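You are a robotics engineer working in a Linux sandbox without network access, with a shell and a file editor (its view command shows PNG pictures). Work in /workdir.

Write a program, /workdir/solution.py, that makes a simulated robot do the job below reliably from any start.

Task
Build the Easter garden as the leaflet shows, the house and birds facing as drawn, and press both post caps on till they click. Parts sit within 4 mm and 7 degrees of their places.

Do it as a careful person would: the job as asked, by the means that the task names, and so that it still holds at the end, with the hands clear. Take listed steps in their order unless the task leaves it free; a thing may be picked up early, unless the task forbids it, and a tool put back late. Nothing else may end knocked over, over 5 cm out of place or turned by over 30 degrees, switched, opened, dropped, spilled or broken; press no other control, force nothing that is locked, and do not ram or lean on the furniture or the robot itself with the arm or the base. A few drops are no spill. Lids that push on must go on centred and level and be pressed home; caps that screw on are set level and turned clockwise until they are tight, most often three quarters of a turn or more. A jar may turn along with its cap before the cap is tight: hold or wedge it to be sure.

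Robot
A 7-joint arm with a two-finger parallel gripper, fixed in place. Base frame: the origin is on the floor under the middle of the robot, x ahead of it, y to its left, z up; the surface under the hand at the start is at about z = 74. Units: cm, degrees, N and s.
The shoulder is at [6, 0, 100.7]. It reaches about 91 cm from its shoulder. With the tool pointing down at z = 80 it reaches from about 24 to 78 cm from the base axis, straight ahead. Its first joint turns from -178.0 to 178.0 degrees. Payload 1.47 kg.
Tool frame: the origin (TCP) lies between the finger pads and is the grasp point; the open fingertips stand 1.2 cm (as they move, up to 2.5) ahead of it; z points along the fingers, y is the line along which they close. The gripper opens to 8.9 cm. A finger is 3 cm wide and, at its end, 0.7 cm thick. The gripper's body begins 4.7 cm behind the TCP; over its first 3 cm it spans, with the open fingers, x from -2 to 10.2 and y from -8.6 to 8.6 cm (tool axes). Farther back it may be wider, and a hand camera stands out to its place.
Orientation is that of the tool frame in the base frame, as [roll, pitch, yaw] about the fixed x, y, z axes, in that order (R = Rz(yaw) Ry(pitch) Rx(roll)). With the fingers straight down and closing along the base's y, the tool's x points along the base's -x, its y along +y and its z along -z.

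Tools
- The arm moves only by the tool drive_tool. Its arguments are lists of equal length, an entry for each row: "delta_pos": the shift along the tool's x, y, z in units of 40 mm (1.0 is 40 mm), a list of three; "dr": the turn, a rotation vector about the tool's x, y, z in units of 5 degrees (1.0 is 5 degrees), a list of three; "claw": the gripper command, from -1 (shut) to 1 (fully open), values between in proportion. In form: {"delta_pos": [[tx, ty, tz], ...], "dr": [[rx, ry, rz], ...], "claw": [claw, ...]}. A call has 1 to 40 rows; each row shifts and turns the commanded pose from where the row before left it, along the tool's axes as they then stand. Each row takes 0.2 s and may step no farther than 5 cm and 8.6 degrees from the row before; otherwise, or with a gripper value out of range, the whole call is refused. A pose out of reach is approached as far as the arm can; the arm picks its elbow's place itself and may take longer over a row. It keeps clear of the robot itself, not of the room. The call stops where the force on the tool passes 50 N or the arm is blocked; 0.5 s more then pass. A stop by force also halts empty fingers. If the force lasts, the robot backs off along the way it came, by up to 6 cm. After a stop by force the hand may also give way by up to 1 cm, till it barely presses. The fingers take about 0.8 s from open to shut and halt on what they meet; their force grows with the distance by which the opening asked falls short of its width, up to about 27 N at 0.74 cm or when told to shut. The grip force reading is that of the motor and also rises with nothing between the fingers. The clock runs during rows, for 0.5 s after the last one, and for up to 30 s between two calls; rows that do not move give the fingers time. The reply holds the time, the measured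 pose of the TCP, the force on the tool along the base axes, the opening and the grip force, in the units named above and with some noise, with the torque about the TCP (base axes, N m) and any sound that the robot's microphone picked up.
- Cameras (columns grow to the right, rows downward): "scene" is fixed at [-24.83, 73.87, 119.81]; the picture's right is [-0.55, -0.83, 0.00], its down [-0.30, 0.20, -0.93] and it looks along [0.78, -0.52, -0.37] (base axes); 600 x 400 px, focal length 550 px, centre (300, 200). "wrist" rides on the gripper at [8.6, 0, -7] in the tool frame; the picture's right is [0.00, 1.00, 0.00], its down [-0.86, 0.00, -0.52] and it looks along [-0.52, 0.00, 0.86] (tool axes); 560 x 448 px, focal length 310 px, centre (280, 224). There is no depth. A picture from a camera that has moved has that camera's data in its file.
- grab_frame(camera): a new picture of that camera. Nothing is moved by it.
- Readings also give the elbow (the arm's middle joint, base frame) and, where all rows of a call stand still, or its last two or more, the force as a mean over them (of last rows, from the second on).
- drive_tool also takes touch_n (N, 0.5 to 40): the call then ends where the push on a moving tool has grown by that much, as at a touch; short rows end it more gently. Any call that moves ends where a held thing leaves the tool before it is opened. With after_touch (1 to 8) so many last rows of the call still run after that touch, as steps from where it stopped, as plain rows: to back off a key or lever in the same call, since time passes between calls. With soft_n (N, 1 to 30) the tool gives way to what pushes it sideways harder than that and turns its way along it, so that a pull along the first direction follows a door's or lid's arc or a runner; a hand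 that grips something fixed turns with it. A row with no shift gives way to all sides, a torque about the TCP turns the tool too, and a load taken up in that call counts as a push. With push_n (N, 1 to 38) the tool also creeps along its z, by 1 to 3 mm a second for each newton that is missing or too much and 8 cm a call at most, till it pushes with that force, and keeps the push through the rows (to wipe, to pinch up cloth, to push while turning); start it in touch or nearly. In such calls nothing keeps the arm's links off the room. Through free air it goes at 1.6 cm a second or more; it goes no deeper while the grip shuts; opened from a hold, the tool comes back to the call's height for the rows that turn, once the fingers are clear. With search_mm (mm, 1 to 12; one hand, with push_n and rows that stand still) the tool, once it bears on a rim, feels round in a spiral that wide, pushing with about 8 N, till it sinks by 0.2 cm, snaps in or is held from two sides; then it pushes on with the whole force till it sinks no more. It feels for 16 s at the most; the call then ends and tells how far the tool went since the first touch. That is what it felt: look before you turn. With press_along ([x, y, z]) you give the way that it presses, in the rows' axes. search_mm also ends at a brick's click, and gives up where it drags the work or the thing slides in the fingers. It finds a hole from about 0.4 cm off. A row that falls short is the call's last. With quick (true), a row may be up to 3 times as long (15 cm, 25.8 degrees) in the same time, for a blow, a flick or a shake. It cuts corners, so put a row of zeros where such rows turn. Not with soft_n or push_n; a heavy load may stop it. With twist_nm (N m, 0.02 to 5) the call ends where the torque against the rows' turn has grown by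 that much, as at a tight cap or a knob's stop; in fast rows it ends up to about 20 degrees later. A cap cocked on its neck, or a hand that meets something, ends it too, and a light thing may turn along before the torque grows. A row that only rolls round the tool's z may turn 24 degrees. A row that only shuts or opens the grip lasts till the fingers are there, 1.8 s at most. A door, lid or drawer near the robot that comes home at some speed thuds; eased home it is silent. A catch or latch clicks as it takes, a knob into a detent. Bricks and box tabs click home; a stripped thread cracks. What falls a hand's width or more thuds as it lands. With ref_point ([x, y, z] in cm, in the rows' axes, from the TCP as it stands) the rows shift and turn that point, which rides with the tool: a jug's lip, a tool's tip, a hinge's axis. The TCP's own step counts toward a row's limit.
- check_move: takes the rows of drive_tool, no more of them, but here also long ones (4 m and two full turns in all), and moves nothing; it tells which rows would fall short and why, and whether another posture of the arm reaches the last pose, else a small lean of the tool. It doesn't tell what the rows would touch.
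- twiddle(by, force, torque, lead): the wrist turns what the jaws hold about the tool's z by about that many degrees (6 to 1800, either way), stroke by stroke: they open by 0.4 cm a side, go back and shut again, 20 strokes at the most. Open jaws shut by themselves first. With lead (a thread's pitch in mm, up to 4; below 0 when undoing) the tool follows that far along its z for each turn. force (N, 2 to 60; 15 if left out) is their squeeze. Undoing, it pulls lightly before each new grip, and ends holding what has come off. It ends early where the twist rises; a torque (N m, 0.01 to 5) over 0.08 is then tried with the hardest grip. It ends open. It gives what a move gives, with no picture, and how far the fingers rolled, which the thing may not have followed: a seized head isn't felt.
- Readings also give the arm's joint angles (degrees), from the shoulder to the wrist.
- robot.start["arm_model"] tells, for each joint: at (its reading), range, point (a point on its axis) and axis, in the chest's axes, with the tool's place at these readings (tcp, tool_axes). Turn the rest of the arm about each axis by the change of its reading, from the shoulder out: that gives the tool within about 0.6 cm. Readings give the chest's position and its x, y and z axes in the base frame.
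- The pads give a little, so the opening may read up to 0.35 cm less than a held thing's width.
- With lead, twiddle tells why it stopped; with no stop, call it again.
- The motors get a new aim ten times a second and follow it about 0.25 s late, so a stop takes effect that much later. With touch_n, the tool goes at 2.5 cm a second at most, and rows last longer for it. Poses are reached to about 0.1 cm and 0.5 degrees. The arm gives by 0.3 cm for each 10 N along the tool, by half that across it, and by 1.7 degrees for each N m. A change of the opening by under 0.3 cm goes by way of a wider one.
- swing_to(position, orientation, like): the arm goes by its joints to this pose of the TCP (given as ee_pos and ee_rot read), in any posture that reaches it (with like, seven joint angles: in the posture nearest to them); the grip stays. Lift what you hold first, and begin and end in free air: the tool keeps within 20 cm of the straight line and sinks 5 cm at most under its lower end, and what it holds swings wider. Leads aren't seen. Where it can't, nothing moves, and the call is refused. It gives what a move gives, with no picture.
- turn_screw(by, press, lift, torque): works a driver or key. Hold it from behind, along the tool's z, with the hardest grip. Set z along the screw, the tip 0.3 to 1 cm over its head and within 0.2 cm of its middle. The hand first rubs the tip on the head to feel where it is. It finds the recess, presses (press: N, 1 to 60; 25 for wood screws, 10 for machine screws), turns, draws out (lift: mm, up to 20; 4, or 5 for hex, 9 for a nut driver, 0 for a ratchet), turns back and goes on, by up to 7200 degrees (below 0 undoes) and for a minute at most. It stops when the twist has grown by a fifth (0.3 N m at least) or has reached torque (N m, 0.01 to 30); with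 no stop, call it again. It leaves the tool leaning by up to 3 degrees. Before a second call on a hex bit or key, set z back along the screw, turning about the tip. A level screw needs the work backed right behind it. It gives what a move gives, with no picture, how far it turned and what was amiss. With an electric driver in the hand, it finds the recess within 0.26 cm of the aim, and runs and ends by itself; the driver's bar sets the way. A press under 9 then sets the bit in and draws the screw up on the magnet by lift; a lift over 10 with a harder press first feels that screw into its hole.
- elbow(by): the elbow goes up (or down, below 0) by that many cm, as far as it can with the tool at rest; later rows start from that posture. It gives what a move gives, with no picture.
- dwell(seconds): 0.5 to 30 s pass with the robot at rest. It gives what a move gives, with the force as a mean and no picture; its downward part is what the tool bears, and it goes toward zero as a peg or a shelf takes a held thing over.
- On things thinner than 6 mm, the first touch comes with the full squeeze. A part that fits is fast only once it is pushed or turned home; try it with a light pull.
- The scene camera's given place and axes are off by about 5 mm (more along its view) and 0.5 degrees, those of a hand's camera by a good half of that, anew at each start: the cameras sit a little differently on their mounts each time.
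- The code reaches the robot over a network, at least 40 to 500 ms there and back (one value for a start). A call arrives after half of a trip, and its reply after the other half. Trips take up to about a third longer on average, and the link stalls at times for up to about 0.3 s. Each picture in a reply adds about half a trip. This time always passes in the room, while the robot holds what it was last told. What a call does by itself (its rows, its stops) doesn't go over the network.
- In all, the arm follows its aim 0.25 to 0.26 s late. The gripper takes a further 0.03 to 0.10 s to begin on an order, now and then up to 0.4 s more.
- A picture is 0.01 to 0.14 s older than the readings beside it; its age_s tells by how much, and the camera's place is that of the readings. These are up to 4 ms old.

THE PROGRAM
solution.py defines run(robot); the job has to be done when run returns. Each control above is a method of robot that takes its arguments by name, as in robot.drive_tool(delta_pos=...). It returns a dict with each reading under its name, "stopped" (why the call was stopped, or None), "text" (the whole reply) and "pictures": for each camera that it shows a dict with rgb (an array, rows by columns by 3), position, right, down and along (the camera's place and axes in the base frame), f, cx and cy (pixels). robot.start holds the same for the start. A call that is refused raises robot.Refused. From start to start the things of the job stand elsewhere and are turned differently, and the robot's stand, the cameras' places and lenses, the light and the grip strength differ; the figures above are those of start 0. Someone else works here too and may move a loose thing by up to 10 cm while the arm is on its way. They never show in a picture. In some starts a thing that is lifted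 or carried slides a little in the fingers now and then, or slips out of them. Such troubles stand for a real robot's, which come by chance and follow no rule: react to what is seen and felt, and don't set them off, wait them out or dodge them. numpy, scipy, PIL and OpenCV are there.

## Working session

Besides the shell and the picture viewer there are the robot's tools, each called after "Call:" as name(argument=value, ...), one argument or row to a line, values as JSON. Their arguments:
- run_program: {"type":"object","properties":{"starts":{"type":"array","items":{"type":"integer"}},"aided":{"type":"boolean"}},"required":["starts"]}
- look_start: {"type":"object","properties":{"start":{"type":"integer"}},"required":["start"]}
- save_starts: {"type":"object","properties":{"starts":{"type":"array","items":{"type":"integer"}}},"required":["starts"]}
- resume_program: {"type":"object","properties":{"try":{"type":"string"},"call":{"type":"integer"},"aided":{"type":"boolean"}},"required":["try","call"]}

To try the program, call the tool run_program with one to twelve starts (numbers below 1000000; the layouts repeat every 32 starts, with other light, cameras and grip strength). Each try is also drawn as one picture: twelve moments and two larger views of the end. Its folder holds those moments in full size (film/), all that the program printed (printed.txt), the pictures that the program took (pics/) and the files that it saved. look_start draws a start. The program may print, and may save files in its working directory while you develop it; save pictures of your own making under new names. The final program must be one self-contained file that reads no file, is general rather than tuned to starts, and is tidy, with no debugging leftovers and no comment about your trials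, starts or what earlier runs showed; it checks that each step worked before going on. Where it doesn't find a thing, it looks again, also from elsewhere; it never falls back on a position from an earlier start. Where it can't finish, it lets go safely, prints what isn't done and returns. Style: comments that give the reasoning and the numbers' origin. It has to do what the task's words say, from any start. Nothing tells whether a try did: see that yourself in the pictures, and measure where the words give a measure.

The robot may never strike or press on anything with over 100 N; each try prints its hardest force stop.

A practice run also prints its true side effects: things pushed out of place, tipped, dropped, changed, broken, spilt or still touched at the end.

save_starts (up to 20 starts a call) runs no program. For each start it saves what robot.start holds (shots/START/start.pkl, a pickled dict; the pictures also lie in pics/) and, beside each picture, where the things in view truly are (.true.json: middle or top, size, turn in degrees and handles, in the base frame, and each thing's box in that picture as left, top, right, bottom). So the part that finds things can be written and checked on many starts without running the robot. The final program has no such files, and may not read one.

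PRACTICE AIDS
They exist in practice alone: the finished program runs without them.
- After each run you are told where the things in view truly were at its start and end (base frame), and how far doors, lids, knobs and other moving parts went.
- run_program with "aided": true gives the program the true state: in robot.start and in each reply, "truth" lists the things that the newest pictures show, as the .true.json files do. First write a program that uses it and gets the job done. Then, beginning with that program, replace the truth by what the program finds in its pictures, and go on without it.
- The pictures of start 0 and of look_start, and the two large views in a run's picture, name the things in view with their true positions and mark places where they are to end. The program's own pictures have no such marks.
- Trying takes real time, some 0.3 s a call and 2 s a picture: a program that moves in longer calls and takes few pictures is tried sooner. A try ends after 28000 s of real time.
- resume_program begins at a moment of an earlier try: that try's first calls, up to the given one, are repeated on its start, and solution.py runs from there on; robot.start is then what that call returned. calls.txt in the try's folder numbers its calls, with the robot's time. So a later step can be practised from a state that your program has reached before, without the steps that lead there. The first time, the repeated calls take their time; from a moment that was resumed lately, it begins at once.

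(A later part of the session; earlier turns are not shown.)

View /workdir/runs/016_start7/film.png

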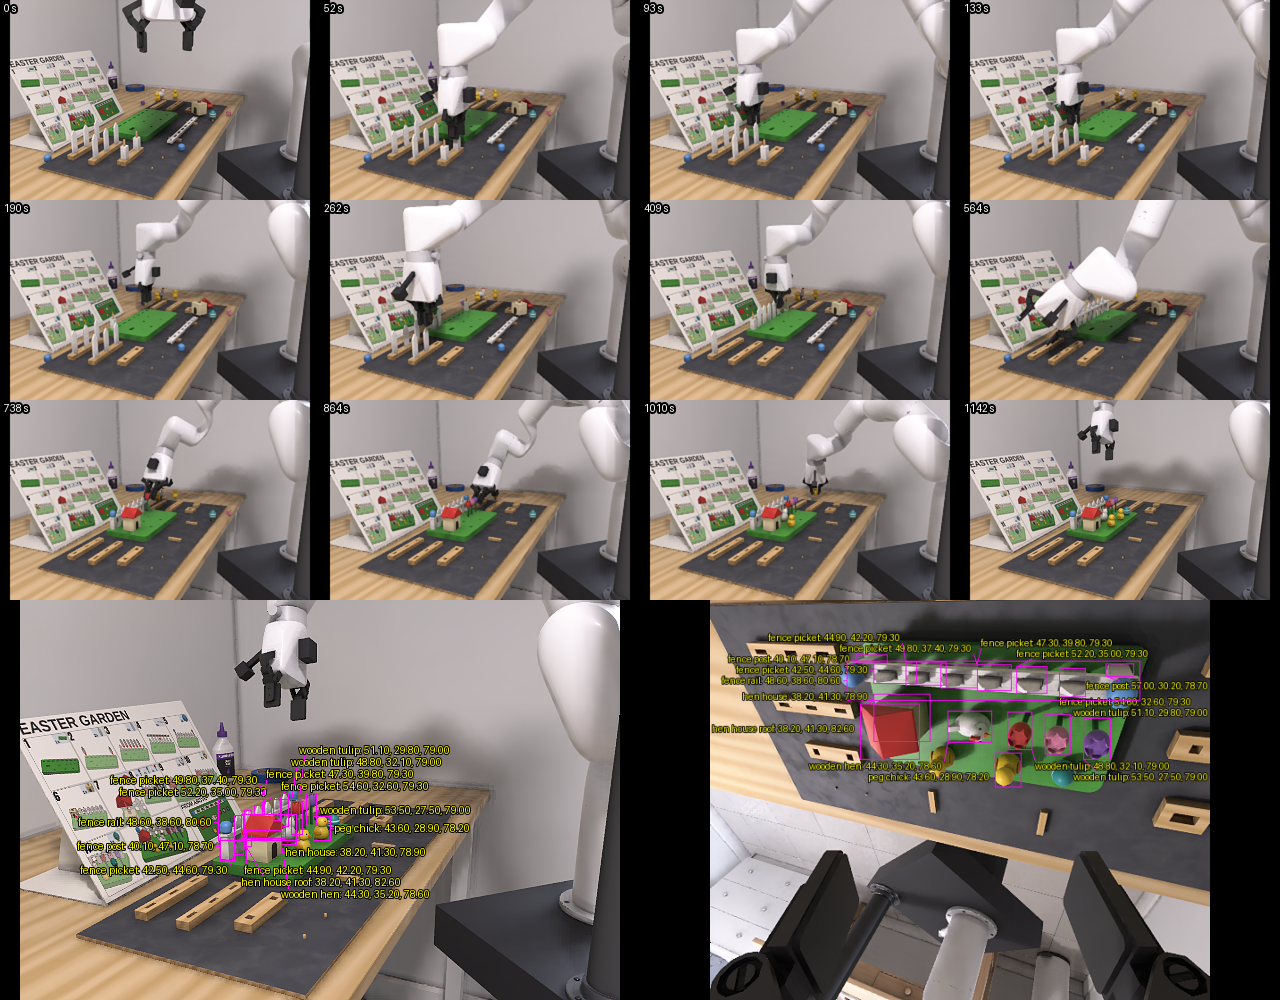

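```bash
cd /workdir; grep -v ' \. ' runs/016_start7/log.txt | cut -c1-200 | head -230
```

```text
[  22    20]   identify -> roof [37.97  3.1   1.36] tilt 0 yaw -64 sup 0.94 paint 2.8 area 149.6 merit 834.7
[  22    22]   identify -> house [19.19  0.5   3.37] tilt 0 yaw -123 sup 0.94 paint 2.6 area 216.2 merit 1181.9
[  22    25]   identify -> hen [40.24 26.86  2.52] tilt 0 yaw -51 sup 0.86 paint 1.8 area 45.1 merit 197.2
[  22    28]   identify -> chick [30.72 24.64  2.76] tilt 0 yaw 113 sup 0.89 paint 2.6 area 111.9 merit 588.1
[  22    29]   identify -> chick [42.57 19.93  2.18] tilt 0 yaw -158 sup 0.94 paint 2.5 area 38.6 merit 204.9
[  22    31]   identify -> egg [14.77 -6.15  2.27] tilt 0 yaw 33 sup 0.94 paint 0.7 area 25.5 merit 90.3
[  22    32]   identify -> cap [-14.62  -4.41   0.99] tilt 0 yaw 115 sup 0.92 paint 2.4 area 25.6 merit 132.6
[  22    34]   identify -> cap [-34.69  27.04   0.35] tilt 0 yaw -67 sup 0.95 paint 1.2 area 25.3 merit 103.8
[  22    36]   identify -> red tulip [30.51  1.46  0.72] tilt 83 yaw 44 sup 0.90 paint 2.6 area 63.4 merit 333.0
[  22    37]   identify -> pink tulip [29.68 -9.74  0.16] tilt 82 yaw -80 sup 0.86 paint 1.4 area 28.1 merit 112.1
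[  22    38]   identify -> purple tulip [29.72 31.55  0.08] tilt 82 yaw 156 sup 0.90 paint 0.9 area 58.7 merit 207.8
[  22    38] get_bearings -> kit [33.94 24.02 74.58] mount [-0.06 -0.02 -0.04] leaflet [-9.53 30.26 -0.6 ] tilt 0 yaw 3
[  22    38] work_on ==== 0 post move 0
[  22    40]   plan -> to plate [-11.99  20.61   0.91] tilt 0 yaw -0 cost 0.0 w 1.6 open 2.4 lean 0/0 cam [ 0.  1. -0.] [ 0.  1. -0.] tcp [0.   0.   4.31]
[  26    50]     last_look -> [ 0.01 -0.03  0.  ]
[  30    54]   pick -> gap 1.58 of 1.6 off [0.01 0.   0.09]
[  35    59]   regard -> True foot moved [-0.05  0.02 -0.02] turn(tool) [ 0.1 -0.6  0. ] spin -0.0
[  38    62]     regard -> True foot moved [-0.08 -0.    0.13] turn(tool) [0.1 0.6 0. ] spin -0.0
[  41    68]     sink -> aim [-0.  0.] -0.0 hover [0.04 0.01 1.46] end [0.01 0.03 0.97] 0.1 F [-0.1  1.1  0.6]
[  44    75]     sink -> aim [-0.01 -0.03] -0.0 hover [-0.02 -0.03  1.32] end [-0.04 -0.08  0.9 ] 0.1 F [-0.3 -0.4  0.1]
[  48    81]     sink -> aim [0.   0.02] -0.0 hover [0.02 0.07 1.4 ] end [0.04 0.07 0.93] 0.1 F [-0.1  0.9  0.3]
[  52    87]     sink -> aim [ 0.   -0.03] -0.0 hover [ 0.02 -0.15  1.35] end [ 0.02 -0.15  0.86] 0.1 F [ 0.8 -0.2 -0.3]
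[  54    91]     held_sideways -> True
[  58    97]     sink -> aim [-0.05  0.05] -0.0 hover [-0.16  0.09  1.34] end [-0.11  0.12  0.92] 0.1 F [0.2 1.1 1. ]
[  62   104]     sink -> aim [0.03 0.  ] -0.0 hover [ 0.02 -0.02  1.44] end [ 0.04 -0.05  0.92] 0.1 F [-0.1 -1.5  0.6]
[  66   110]     sink -> aim [-0.03  0.06] -0.0 hover [-0.07  0.07  1.41] end [-0.07  0.04  0.94] 0.1 F [-0.1  0.9  0. ]
[  70   116]     sink -> aim [0.06 0.11] -0.0 hover [0.04 0.17 1.45] end [0.01 0.19 0.92] 0.1 F [0.3 0.4 1.5]
[  74   122]     sink -> aim [ 0.14 -0.01] -0.0 hover [ 0.25 -0.02  1.44] end [0.22 0.01 0.99] -0.4 F [ 0.1 -0.2  0.4]
[  76   124]     regard -> True foot moved [ 0.01  0.01 -0.  ] turn(tool) [-0.2  0.2  0.1] spin -0.1
[  79   130]     sink -> aim [-0.  0.] -0.0 hover [ 0.03 -0.09  1.36] end [ 0.01 -0.13  0.87] 0.0 F [-1.  -0.8  1.2]
[  81   133]     held_sideways -> False
[  83   135]     regard -> True foot moved [0.08 0.   0.11] turn(tool) [-0.1 -0.5  0. ] spin -0.0
[  85   138]     sink -> aim [-0.  0.] -0.0 hover [-0.03  0.12  1.44] end [-0.03  0.09  1.09] 0.1 F [ 1.3 -0.1  0.3]
[  88   145]     sink -> aim [ 0.01 -0.05] -0.0 hover [ 0.03 -0.08  1.41] end [ 0.03 -0.07 -0.02] 0.1 F [0.6 0.1 1.3]
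[  93   148]   standing -> post -0.01 n1 [-0.    0.   -0.01] turn 0.4
[  93   148] work_on ==== 1 post move 0
[  93   151]   plan -> to plate [12.   20.58  0.9 ] tilt 0 yaw -0 cost 0.0 w 1.6 open 2.4 lean 0/0 cam [ 0.  1. -0.] [ 0.  1. -0.] tcp [0.   0.   4.31]
[  98   154]     last_look -> [-0.05 -0.01  0.02]
[ 102   157]   pick -> gap 1.6 of 1.6 off [ 0.04  0.   -0.03]
[ 107   163]   regard -> True foot moved [-0.04  0.03 -0.01] turn(tool) [ 0.1 -0.6  0. ] spin -0.0
[ 110   166]     regard -> True foot moved [0.01 0.   0.  ] turn(tool) [-0.   0.1 -0. ] spin 0.0
[ 113   174]     sink -> aim [-0.  0.] -0.0 hover [0.04 0.07 1.4 ] end [ 0.01 -0.07  0.97] 0.1 F [ 0.4  0.2 -0.7]
[ 115   178]     sink -> aim [-0.01  0.03] -0.0 hover [-0.01  0.1   1.47] end [0.01 0.1  1.09] 0.1 F [ 0.6  0.4 -0.5]
[ 119   190]     sink -> aim [-0.01 -0.01] -0.0 hover [-0.04  0.05  1.4 ] end [-0.03 -0.02  0.01] -0.4 F [ 0.2 -1.   0.5]
[ 124   193]   standing -> post -0.09 n1 [-0.03  0.   -0.09] turn 0.5
[ 124   193] work_on ==== 2 picket move 0
[ 124   195]   plan -> to plate [-8.48 20.66  0.79] tilt 0 yaw -0 cost 0.0 w 0.5 open 1.3 lean 0/0 cam [-1.  0. -0.] [-1.  0. -0.] tcp [-0.    0.    5.27]
[ 129   198]     last_look -> [ 0.02  0.04 -0.01]
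[ 133   202]   pick -> gap 0.46 of 0.5 off [0.01 0.   0.06]
[ 137   206]   regard -> True foot moved [-0.03  0.03 -0.01] turn(tool) [-0.1 -0.3  0. ] spin -0.0
[ 140   210]     regard -> True foot moved [ 0. -0.  0.] turn(tool) [-0.  0. -0.] spin 0.0
[ 143   219]     sink -> aim [-0.  0.] 0.0 hover [-0.04  0.02  1.51] end [-0.01  0.01  0.01] -0.0 F [-0.4  0.4  0.6]
[ 148   223]   standing -> picket -0.03 n1 [-0.    0.01 -0.03] turn 0.3
[ 148   223] work_on ==== 3 picket move 0
[ 148   224]   plan -> to plate [-5.11 20.61  0.82] tilt 0 yaw -0 cost 0.0 w 0.5 open 1.3 lean 0/0 cam [-1. -0. -0.] [-1.  0. -0.] tcp [-0.    0.    5.27]
[ 152   227]     last_look -> [-0.01  0.03 -0.01]
[ 156   231]   pick -> gap 0.47 of 0.5 off [ 0.02  0.   -0.06]
[ 160   235]   regard -> True foot moved [-0.05  0.03 -0.02] turn(tool) [-0.2 -0.5  0. ] spin -0.0
[ 163   239]     regard -> True foot moved [ 0. -0.  0.] turn(tool) [ 0. -0. -0.] spin 0.0
[ 167   250]     sink -> aim [-0. -0.] -0.0 hover [-0.09 -0.01  1.5 ] end [-0.02  0.    0.03] -0.2 F [-0.4  0.6  0.9]
[ 172   253]   standing -> picket -0.03 n1 [-0.01  0.01 -0.03] turn 0.2
[ 172   253] work_on ==== 4 picket move 0
[ 172   255]   plan -> to plate [-1.7  20.62  0.82] tilt 0 yaw 180 cost 0.0 w 0.5 open 1.3 lean 0/0 cam [-1. -0. -0.] [ 1. -0. -0.] tcp [-0.    0.    5.27]
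[ 176   257]     last_look -> [-0.01 -0.04  0.  ]
[ 180   260]   pick -> gap 0.48 of 0.5 off [ 0.04  0.   -0.01]
[ 186   267]   regard -> True foot moved [-0.03  0.03 -0.01] turn(tool) [-0.1 -0.2  0. ] spin -0.0
[ 189   271]     regard -> True foot moved [0.01 0.01 0.  ] turn(tool) [-0.1  0.1  0. ] spin -0.0
[ 192   277]     sink -> aim [ 0. -0.] 0.0 hover [-0.05 -0.03  1.53] end [0.02 0.   1.1 ] 0.1 F [-0.9  0.7  0.3]
[ 194   281]     sink -> aim [-0.03  0.  ] 0.0 hover [-0.17 -0.04  1.44] end [-0.07 -0.06  1.19] 0.1 F [-0.6  0.6  0.1]
[ 197   290]     sink -> aim [0.01 0.02] 0.0 hover [-0.02  0.08  1.48] end [ 0.03 -0.01  0.  ] -0.4 F [-2.4 -1.2  8.8]
[ 202   294]   standing -> picket -0.02 n1 [-0.    0.   -0.02] turn 0.3
[ 202   294] work_on ==== 5 picket move 0
[ 202   295]   plan -> to plate [ 1.67 20.64  0.78] tilt 0 yaw 180 cost 0.0 w 0.5 open 1.3 lean 0/0 cam [-1. -0. -0.] [ 1. -0. -0.] tcp [-0.    0.    6.67]
[ 205   297]     last_look -> [0.02 0.04 0.01]
[ 209   301]   pick -> gap 0.49 of 0.5 off [ 0.01  0.   -0.02]
[ 215   307]   regard -> True foot moved [-0.02  0.02 -0.  ] turn(tool) [ 0.  -0.2  0. ] spin -0.0
[ 218   312]     regard -> True foot moved [0.01 0.   0.  ] turn(tool) [0.  0.1 0. ] spin -0.0
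[ 221   322]     sink -> aim [ 0. -0.] 0.0 hover [-0.02  0.    1.48] end [ 0.01 -0.02  0.03] -0.0 F [0.  0.7 0.1]
[ 226   327]   standing -> picket -0.01 n1 [-0.    0.01 -0.01] turn 0.5
[ 226   327] work_on ==== 6 picket move 0
[ 226   328]   plan -> to plate [ 5.1  20.65  0.79] tilt 0 yaw 180 cost 0.0 w 0.5 open 1.3 lean 0/0 cam [-1. -0. -0.] [ 1. -0. -0.] tcp [-0.    0.    5.27]
[ 229   331]     last_look -> [-0.03  0.01 -0.  ]
[ 233   334]   pick -> gap 0.47 of 0.5 off [-0.    0.   -0.05]
[ 237   339]   regard -> True foot moved [-0.09  0.03 -0.03] turn(tool) [-0.1 -0.9  0. ] spin -0.0
[ 240   344]     regard -> True foot moved [0.02 0.01 0.01] turn(tool) [-0.   0.2  0. ] spin -0.0
[ 246   362]     sink -> aim [ 0. -0.] -0.0 hover [-0.05 -0.    1.4 ] end [ 0.05 -0.    0.  ] 0.2 F [-0.7  0.5  1. ]
[ 251   365]   standing -> picket -0.03 n1 [ 0.    0.02 -0.03] turn 0.4
[ 251   365] work_on ==== 7 picket move 0
[ 251   367]   plan -> to plate [ 8.49 20.63  0.79] tilt 0 yaw 180 cost 0.0 w 0.5 open 1.3 lean 0/0 cam [-1.  0. -0.] [ 1. -0. -0.] tcp [-0.    0.    5.27]
[ 256   371]     last_look -> [ 0.11 -0.07  0.01]
[ 260   375]   pick -> gap 0.48 of 0.5 off [-0.02  0.   -0.1 ]
[ 264   380]   regard -> True foot moved [0.08 0.02 0.03] turn(tool) [-0.1  0.8  0. ] spin -0.0
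[ 267   385]     regard -> True foot moved [-0.    0.01 -0.  ] turn(tool) [-0. -0.  0.] spin -0.0
[ 269   389]     sink -> aim [0. 0.] -0.0 hover [-0.11 -0.05  1.38] end [-0.1  -0.05  1.24] -0.2 F [-0.5  0.4  0.3]
[ 272   397]     sink -> aim [0.02 0.01] -0.0 hover [0.02 0.04 1.43] end [ 0.08 -0.   -0.  ] 0.3 F [-0.6 -0.1 -0.5]
[ 277   401]   standing -> picket -0.03 n1 [ 0.01 -0.   -0.03] turn 0.4
[ 277   401] work_on ==== 8 rail move 0
[ 277   401]   plan -> to plate [-0.01 20.62  5.57] tilt 0 yaw -0 cost 1.2 w 1.7 open 2.5 lean 0/0 cam [1. 0. 0.] [ 1. -0.  0.] tcp [-0.    0.    1.86]
[ 281   404]     last_look -> [-0.03 -0.01  0.  ]
[ 285   407]   pick -> gap 1.66 of 1.7 off [-0.01  0.   -0.01]
[ 289   413]   regard -> True foot moved [-0.05  0.02  0.08] turn(tool) [ 0.  -0.4 -0.1] spin 0.1
[ 292   419]     regard -> True foot moved [-0.02  0.    0.02] turn(tool) [ 0.1 -0.1  0.1] spin -0.1
[ 295   431]     sink -> aim [-0.  0.] -0.0 hover [0.01 0.   3.27] end [-0.    0.05 -0.07] 0.2 F [-0.8 -0.6  0.9]
[ 300   435]   standing -> rail 0.05 n1 [ 0.03 -0.04  0.05] turn 0.2
[ 300   435] work_on ==== 9 cap move 0
[ 307   442]   identify -> cap [-14.57  -4.4    1.05] tilt 0 yaw 116 sup 0.99 paint 2.4 area 11.8 merit 62.6
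[ 307   448]   plan -> to plate [-12.    20.62   6.38] tilt 0 yaw 60 cost 1.5 w 2.02 open 2.8 lean 0/0 cam [ 0.3  0.9 -0. ] [1.  0.3 0. ] tcp [-0.32  0.32  2.86]
[ 310   453]     last_look -> [ 0.   -0.01  0.  ]
[ 314   457]   pick -> gap 1.99 of 2.02 off [-0.03 -0.   -0.02]
[ 317   460]   regard -> True foot moved [-0.    0.04  0.01] turn(tool) [-0.  -0.2 -0. ] spin 0.0
[ 320   464]     regard -> True foot moved [ 0.   -0.01  0.01] turn(tool) [ 0.  -0.3 -0. ] spin 0.0
[ 323   475]     sink -> aim [0. 0.] -0.0 hover [0.05 0.01 1.31] end [0.08 0.07 0.04] 0.0 F [-1.4 -2.   9.3]
[ 328   478]   standing -> cap 0.04 n1 [0.01 0.   0.04] turn 0.1
[ 328   478] work_on ==== 10 cap move 0
[ 336   486]   identify -> cap [-34.67  27.     0.4 ] tilt 0 yaw -170 sup 0.93 paint 1.8 area 11.8 merit 54.3
[ 336   487]   plan -> to plate [12.   20.56  6.39] tilt 0 yaw 165 cost 5.6 w 2.02 open 2.8 lean 10/10 cam [0.1 1.  0.2] [0.5 0.9 0.2] tcp [-0.14 -0.54  2.99]
[ 340   491]     last_look -> [-0.01  0.    0.  ]
[ 344   495]   pick -> gap 1.9 of 2.02 off [ 0.04 -0.    0.05]
[ 350   503]   regard -> True foot moved [0.   0.03 0.01] turn(tool) [-0. -0. -0.] spin 0.0
[ 353   506]     regard -> True foot moved [-0.01  0.    0.  ] turn(tool) [-0.  -0.2 -0. ] spin 0.0
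[ 356   518]     sink -> aim [ 0. -0.] -0.0 hover [ 0.05 -0.05  1.32] end [0.04 0.01 0.05] -0.1 F [ 0.  -1.   7.1]
[ 361   522]   standing -> cap 0.05 n1 [-0.01  0.01  0.05] turn 0.5
[ 361   522] work_on ==== 11 house move 0
[ 368   530]   identify -> house [19.22  0.54  3.38] tilt 0 yaw -123 sup 0.90 paint 2.8 area 102.7 merit 561.7
[ 368   531]   plan -> to plate [-9.18 15.23  0.88] tilt 0 yaw -0 cost 0.0 w 4.0 open 4.8 lean 0/0 cam [0.5 0.8 0. ] [-1.  0. -0.] tcp [-0.   0.   5.6]
[ 371   534]     last_look -> [ 0. -0. -0.]
[ 375   538]   pick -> gap 4.03 of 4.0 off [-0.01  0.    0.01]
[ 378   542]   regard -> True foot moved [-0.11  0.01  0.03] turn(tool) [ 0.4 -0.9  0.1] spin -0.1
[ 381   547]     regard -> True foot moved [0.07 0.   0.02] turn(tool) [ 0.   1.8 -0. ] spin 0.0
[ 385   558]     sink -> aim [-0.  0.] -0.0 hover [0.05 0.1  1.36] end [ 0.02  0.06 -0.07] -0.0 F [-0.4 -1.1  0.4]
[ 390   561]   standing -> house -0.09 n1 [ 0.02  0.02 -0.09] turn 0.4
[ 390   561] work_on ==== 12 roof move 0
[ 400   569]   identify -> roof [38.01  3.15  1.4 ] tilt 0 yaw -64 sup 0.84 paint 2.8 area 82.6 merit 442.6
[ 400   570]   plan -> to plate [-9.17 15.26  6.58] tilt 0 yaw 0 cost 0.3 w 4.8 open 5.6 lean 0/0 cam [-0.4  0.9 -0. ] [-1. -0. -0.] tcp [-0.   0.   2.6]
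[ 406   574]     last_look -> [ 0. -0. -0.]
[ 410   577]   pick -> gap 4.79 of 4.8 off [-0.03  0.   -0.01]
[ 414   582]   regard -> True foot moved [-0.04  0.03  0.02] turn(tool) [0.1 0.2 0.1] spin -0.1
[ 417   587]       track -> plate True [-0.02 -0.06] -0.06
[ 417   587]     regard -> True foot moved [-0.01  0.    0.01] turn(tool) [-0.1  0.  -0.1] spin 0.1
[ 420   597]     sink -> aim [0. 0.] -0.0 hover [ 0.06 -0.01  1.35] end [-0.01  0.02  0.03] 0.4 F [ 0.  -1.2  0.8]
[ 425   601]   standing -> roof -0.01 n1 [-0.01 -0.03 -0.01] turn 0.4
[ 425   601] work_on ==== 13 red tulip move 0
[ 432   607]   identify -> red tulip [30.55  1.49  0.77] tilt 83 yaw 173 sup 0.91 paint 2.5 area 23.1 merit 119.9
[ 432   608]   plan -> to plate [ 4.83 16.27  0.79] tilt 0 yaw 0 cost 4.2 w 2.15 open 3.0 lean 50/33 cam [-0.3  0.6  0.8] [ 0.8 -0.2 -0.5] tcp [ 1.76 -0.33  7.12]
[ 435   612]     last_look -> [0. 0. 0.]
[ 439   616]   pick -> gap 2.06 of 2.15 off [-0.05  0.   -0.  ]
[ 441   617]   REFUSED swing_to it found no way there; nothing moved
[ 444   623]   regard -> True foot moved [-0.05  0.03  0.02] turn(tool) [-0.2 -0.5  0. ] spin 0.1
[ 447   627]     regard -> True foot moved [-0.01  0.01  0.01] turn(tool) [-0.1 -0.1 -0. ] spin 0.1
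[ 449   632]     sink -> aim [ 0. -0.] 0.0 hover [-0.06  0.1   1.5 ] end [-0.05  0.02  1.19] 0.1 F [-0.5 -0.7 -0.4]
[ 451   636]     sink -> aim [ 0.04 -0.  ] 0.0 hover [0.04 0.04 1.52] end [ 0.12 -0.02  1.22] 0.1 F [-0.4 -0.6 -0.4]
[ 453   641]     sink -> aim [-0.01 -0.02] 0.0 hover [-0.1  -0.05  1.45] end [-0.07 -0.    1.31] 0.0 F [-0.5 -0.1  1. ]
[ 456   651]     sink -> aim [ 0.02 -0.01] 0.0 hover [0.05 0.02 1.51] end [0.08 0.01 0.12] -0.5 F [-0.6  0.2  0.2]
[ 461   656]   standing -> red tulip 0.02 n1 [-0.04  0.08  0.02] turn 1.3
[ 461   656] work_on ==== 14 pink tulip move 0
[ 468   663]   identify -> pink tulip [29.72 -9.74  0.15] tilt 83 yaw -75 sup 0.90 paint 1.9 area 24.2 merit 111.4
[ 468   664]   plan -> to plate [ 8.06 16.21  0.77] tilt 0 yaw -45 cost 5.6 w 2.15 open 3.0 lean 40/43 cam [0.8 0.1 0.6] [ 0.7 -0.1 -0.7] tcp [1.63 1.08 6.79]
[ 471   668]     last_look -> [-0.01 -0.    0.  ]
[ 475   671]   pick -> gap 2.05 of 2.15 off [-0.07 -0.   -0.04]
[ 481   678]   regard -> True foot moved [-0.02  0.05  0.02] turn(tool) [-0.2 -0.3  0.1] spin 0.0
[ 484   683]     regard -> True foot moved [0.   0.01 0.02] turn(tool) [ 0.1 -0.1 -0.1] spin 0.0
[ 487   693]     sink -> aim [ 0. -0.] -0.0 hover [-0.04 -0.05  1.5 ] end [-0.08  0.12  0.06] 0.1 F [-2.3 -1.2 10.1]
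[ 492   698]   standing -> pink tulip 0.03 n1 [-0.05  0.05  0.03] turn 1.2
[ 492   698] work_on ==== 15 purple tulip move 0
[ 499   704]   identify -> purple tulip [29.68 31.59  0.13] tilt 83 yaw -4 sup 0.86 paint 1.6 area 23.6 merit 99.6
[ 499   705]   plan -> to plate [11.35 16.24  0.78] tilt 0 yaw -15 cost 4.3 w 2.15 open 3.0 lean 40/43 cam [0.7 0.3 0.6] [ 0.7 -0.1 -0.7] tcp [1.95 0.12 6.79]
[ 503   709]     last_look -> [ 0.   -0.01 -0.  ]
[ 507   713]   pick -> gap 2.02 of 2.15 off [-0.04  0.   -0.02]
[ 513   719]   regard -> True foot moved [-0.01  0.04 -0.01] turn(tool) [-0.2  0.   0.2] spin -0.0
[ 516   724]     regard -> True foot moved [0.01 0.01 0.01] turn(tool) [ 0.2 -0.  -0.2] spin 0.0
[ 518   729]     sink -> aim [ 0. -0.] 0.0 hover [0.04 0.02 1.51] end [0.09 0.05 1.28] 0.1 F [ 0.  -0.6  1.8]
[ 522   738]     sink -> aim [-0.03 -0.  ] 0.0 hover [-0.09 -0.    1.47] end [-0.08 -0.03  0.1 ] 0.2 F [-0.6  0.   0.7]
[ 527   743]   standing -> purple tulip 0.05 n1 [-0.04  0.05  0.05] turn 1.0
[ 527   743] work_on ==== 16 hen move 0
[ 535   751]   identify -> hen [40.21 26.92  2.5 ] tilt 0 yaw -51 sup 0.84 paint 2.1 area 32.1 merit 149.5
[ 535   752]   plan -> to plate [-0.81 15.27  0.86] tilt 0 yaw -0 cost 6.1 w 4.88 open 5.7 lean 30/30 cam [0.7 0.5 0.5] [0.  0.9 0.5] tcp [ 0.18 -1.47  5.35]
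[ 538   756]     last_look -> [-0.   -0.01  0.  ]
[ 542   759]   pick -> gap 4.84 of 4.88 off [-0.06  0.    0.01]
[ 547   764]   regard -> True foot moved [0.01 0.05 0.03] turn(tool) [-0.2 -0.1  0.1] spin -0.2
[ 550   769]     regard -> True foot moved [-0.01  0.    0.01] turn(tool) [-0.1 -0.1  0. ] spin -0.1
[ 553   777]     sink -> aim [ 0. -0.] 0.0 hover [-0.06 -0.08  1.4 ] end [ 0.01 -0.04 -0.01] 0.1 F [0.4 0.1 0.5]
[ 558   782]   standing -> hen 0.0 n1 [ 0.   -0.02  0.  ] turn 0.2
[ 558   782] work_on ==== 17 chick move 0
[ 567   790]   identify -> chick [30.75 24.71  2.73] tilt 0 yaw 108 sup 0.89 paint 2.5 area 26.8 merit 139.3
[ 567   791]   plan -> to plate [-4.78 10.24  0.88] tilt 0 yaw -90 cost 3.1 w 2.9 open 3.9 lean 10/10 cam [-0.9  0.3 -0.2] [ 0.8 -0.5 -0.2] tcp [0.18 0.27 4.13]
[ 570   795]     last_look -> [0.01 0.   0.  ]
[ 574   799]   pick -> gap 2.77 of 2.9 off [ 0.02 -0.    0.01]
[ 579   809]   regard -> True foot moved [-0.01  0.1  -0.01] turn(tool) [-2.1 -0.9  1.1] spin -0.7
[ 582   813]     regard -> True foot moved [ 0.    0.   -0.02] turn(tool) [-0.1 -0.2 -1.4] spin 1.4
[ 585   821]     sink -> aim [0. 0.] -0.0 hover [0.   0.04 1.34] end [-0.01  0.03  1.05] 0.1 F [-0.7  1.4  1. ]
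[ 587   825]     sink -> aim [-0.02 -0.04] -0.4 hover [0.03 0.03 1.39] end [-0.    0.11  1.12] -0.3 F [-0.6 -0.1  0.3]
[ 590   831]     sink -> aim [-0.02 -0.04] -0.4 hover [-0.01 -0.14  1.42] end [-0.05 -0.04  1.03] -0.8 F [-0.7 -0.3 -0.3]
[ 594   844]     sink -> aim [ 0.03 -0.02] -0.1 hover [ 0.04 -0.08  1.43] end [0.04 0.02 0.04] 0.2 F [0.5 1.1 0.8]
[ 599   848]   standing -> chick -0.0 n1 [-0.   -0.01 -0.  ] turn 0.6
[ 599   848] work_on ==== 18 chick move 0
[ 608   856]   identify -> chick [42.58 19.97  2.13] tilt 0 yaw -159 sup 0.92 paint 2.7 area 26.3 merit 142.7
[ 608   856]   plan -> to plate [ 3.41 10.47  0.87] tilt 0 yaw -90 cost 2.2 w 2.9 open 3.8 lean 20/20 cam [-0.9 -0.3 -0.3] [-0.  -0.9 -0.3] tcp [ 0.64 -0.02  4.05]
[ 612   860]     last_look -> [0.   0.01 0.  ]
[ 616   864]   pick -> gap 2.76 of 2.9 off [0.03 0.   0.02]
[ 619   866]   REFUSED swing_to it found no way there; nothing moved
[ 626   877]   regard -> True foot moved [-0.03  0.04  0.01] turn(tool) [-0.1 -0.7  0.2] spin -0.1
[ 629   881]     regard -> True foot moved [ 0.01 -0.   -0.01] turn(tool) [ 0.1 -0.   0.5] spin -0.5
[ 631   885]     sink -> aim [0. 0.] 0.0 hover [-0.09 -0.04  1.45] end [-0.07 -0.04  1.09] -0.0 F [ 0.1  0.  -0.3]
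[ 634   890]     sink -> aim [0.01 0.01] 0.4 hover [-0.03  0.    1.39] end [-0.04  0.01  1.05] 0.4 F [-0.6  0.7  0.9]
[ 636   894]     sink -> aim [ 0.06 -0.  ] -0.5 hover [0.06 0.01 1.38] end [0.04 0.06 1.1 ] -0.4 F [0.1 0.2 0.1]
[ 639   902]     sink -> aim [ 0.07 -0.02] -1.0 hover [ 0.1  -0.01  1.38] end [-0.02 -0.06  0.06] -0.9 F [-0.2  0.   0.8]
[ 644   906]   standing -> chick 0.11 n1 [-0.05 -0.01  0.11] turn 0.9
[ 644   906] work_on ==== 19 egg move 0
[ 651   912]   identify -> egg [14.81 -6.17  2.3 ] tilt 0 yaw 134 sup 0.89 paint 1.3 area 21.0 merit 83.2
[ 651   916]   plan -> to plate [ 9.61 10.65  0.87] tilt 0 yaw 0 cost 1.6 w 2.6 open 3.4 lean 20/20 cam [-0.1  0.9 -0.3] [ 0.7 -0.6 -0.3] tcp [ 0.1  -0.08  4.14]
[ 654   919]     last_look -> [ 0.   -0.01  0.  ]
[ 658   922]   pick -> gap 2.56 of 2.6 off [-0.04  0.    0.08]
[ 661   927]   regard -> True foot moved [-0.05  0.03  0.06] turn(tool) [ 1.3 -0.9  3.4] spin -3.6
[ 664   932]     regard -> True foot moved [-0.01 -0.    0.02] turn(tool) [0.  0.1 0.5] spin -0.5
[ 667   938]     sink -> aim [ 0. -0.] -0.0 hover [ 0.01 -0.01  1.34] end [-0.03  0.05  1.02] -0.1 F [-1.2  0.   1. ]
[ 669   941]     sink -> aim [ 0.04 -0.01] 0.1 hover [ 0.14 -0.06  1.41] end [0.04 0.03 1.11] 0.4 F [-1.   0.4  0.5]
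[ 672   951]     sink -> aim [-0.01 -0.03] 0.1 hover [-0.   -0.08  1.44] end [-0.05  0.02  0.05] -0.0 F [-0.5  0.4  0.9]
[ 677   955]   standing -> egg -0.05 n1 [-0.01  0.05 -0.05] turn 1.2
[ 677   955] inspect all
[ 687   964]   standing -> post 0.09 n4 [-0.01  0.01  0.09] turn 0.4
[ 687   964]   standing -> post 0.02 n4 [-0.02 -0.02  0.02] turn 0.6
[ 687   965]   standing -> picket -0.01 n4 [-0.01  0.01 -0.01] turn 0.4
[ 687   965]   standing -> picket -0.02 n4 [-0.02  0.01 -0.02] turn 0.6
[ 687   965]   standing -> picket -0.01 n4 [-0.01  0.01 -0.01] turn 0.4
[ 687   966]   standing -> picket -0.05 n4 [-0.01  0.01 -0.05] turn 0.4
[ 687   966]   standing -> picket -0.04 n4 [-0.01  0.02 -0.04] turn 0.7
[ 687   966]   standing -> picket -0.01 n4 [-0.02  0.01 -0.01] turn 0.8
[ 687   967]   standing -> rail -0.05 n4 [ 0.02  0.   -0.05] turn 0.7
[ 687   968]   standing -> cap 0.01 n4 [ 0.03 -0.03  0.01] turn 1.0
[ 687   968]   standing -> cap 0.01 n4 [-0.01 -0.01  0.01] turn 0.5
```

```bash
cd /workdir && grep -n 'work_on' runs/016_start4/log.txt | head -20; awk '/==== 5 picket move 0/,/==== 5 picket move 3/' runs/016_start4/log.txt | cut -c1-250
```

```text
13:[  22    39] work_on ==== 0 post move 0
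35:[  57    95] work_on ==== 1 post move 0
68:[ 106   166] work_on ==== 2 picket move 0
86:[ 139   215] work_on ==== 3 picket move 0
97:[ 164   250] work_on ==== 4 picket move 0
113:[ 195   294] work_on ==== 5 picket move 0
119:[ 204   303] work_on ==== 5 picket move 1
127:[ 218   326] work_on ==== 5 picket move 2
133:[ 227   346] work_on ==== 5 picket move 3
139:[ 234   367] work_on ==== 5 picket move 4
145:[ 243   388] work_on ==== 5 picket move 5
151:[ 250   408] work_on ==== 5 picket move 6
157:[ 259   430] work_on ==== 5 picket move 7
163:[ 266   450] work_on ==== 5 picket move 8
169:[ 275   472] work_on ==== 5 picket move 9
[ 195   294] work_on ==== 5 picket move 0
[ 195   295]   plan -> to plate [ 1.7  20.73  0.78] tilt 0 yaw 180 cost 0.0 w 0.5 open 1.3 lean 0/0 cam [-1.  0.  0.] [ 1. -0.  0.] tcp [0.   0.   6.67]
[ 197   297]     last_look -> [ 0.02 -0.03 -0.  ]
[ 201   301]   pick -> gap 0.48 of 0.5 off [-0.02  0.    0.14]
[ 204   303]   . F [-0.4, 0.9, 0.0] gap 0.0  | the held thing left the tool | stopped: the held thing left the tool; the commanded pose is now the measured one
[ 204   303]   recover holding
[ 204   303] work_on ==== 5 picket move 1
[ 204   303]   search picket
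[ 211   310]     identify -> picket [-13.72  24.72   0.27] tilt 90 yaw -82 sup 0.91 paint 2.5 area 32.9 merit 171.6
[ 218   317]   identify -> picket [-13.7   24.72   0.21] tilt 91 yaw -81 sup 0.92 paint 2.6 area 37.8 merit 203.3
[ 218   326]     plan_aside -> NONE
[ 218   326]   plan -> NONE
[ 218   326]   make_room picket
[ 218   326]     SETBACK in make_room the hand can't get at it
[ 218   326] work_on ==== 5 picket move 2
[ 227   337]   identify -> picket [-13.73  24.7    0.28] tilt 90 yaw -82 sup 0.94 paint 2.5 area 37.9 merit 202.5
[ 227   346]     plan_aside -> NONE
[ 227   346]   plan -> NONE
[ 227   346]   make_room picket
[ 227   346]     SETBACK in make_room the hand can't get at it
[ 227   346] work_on ==== 5 picket move 3
```

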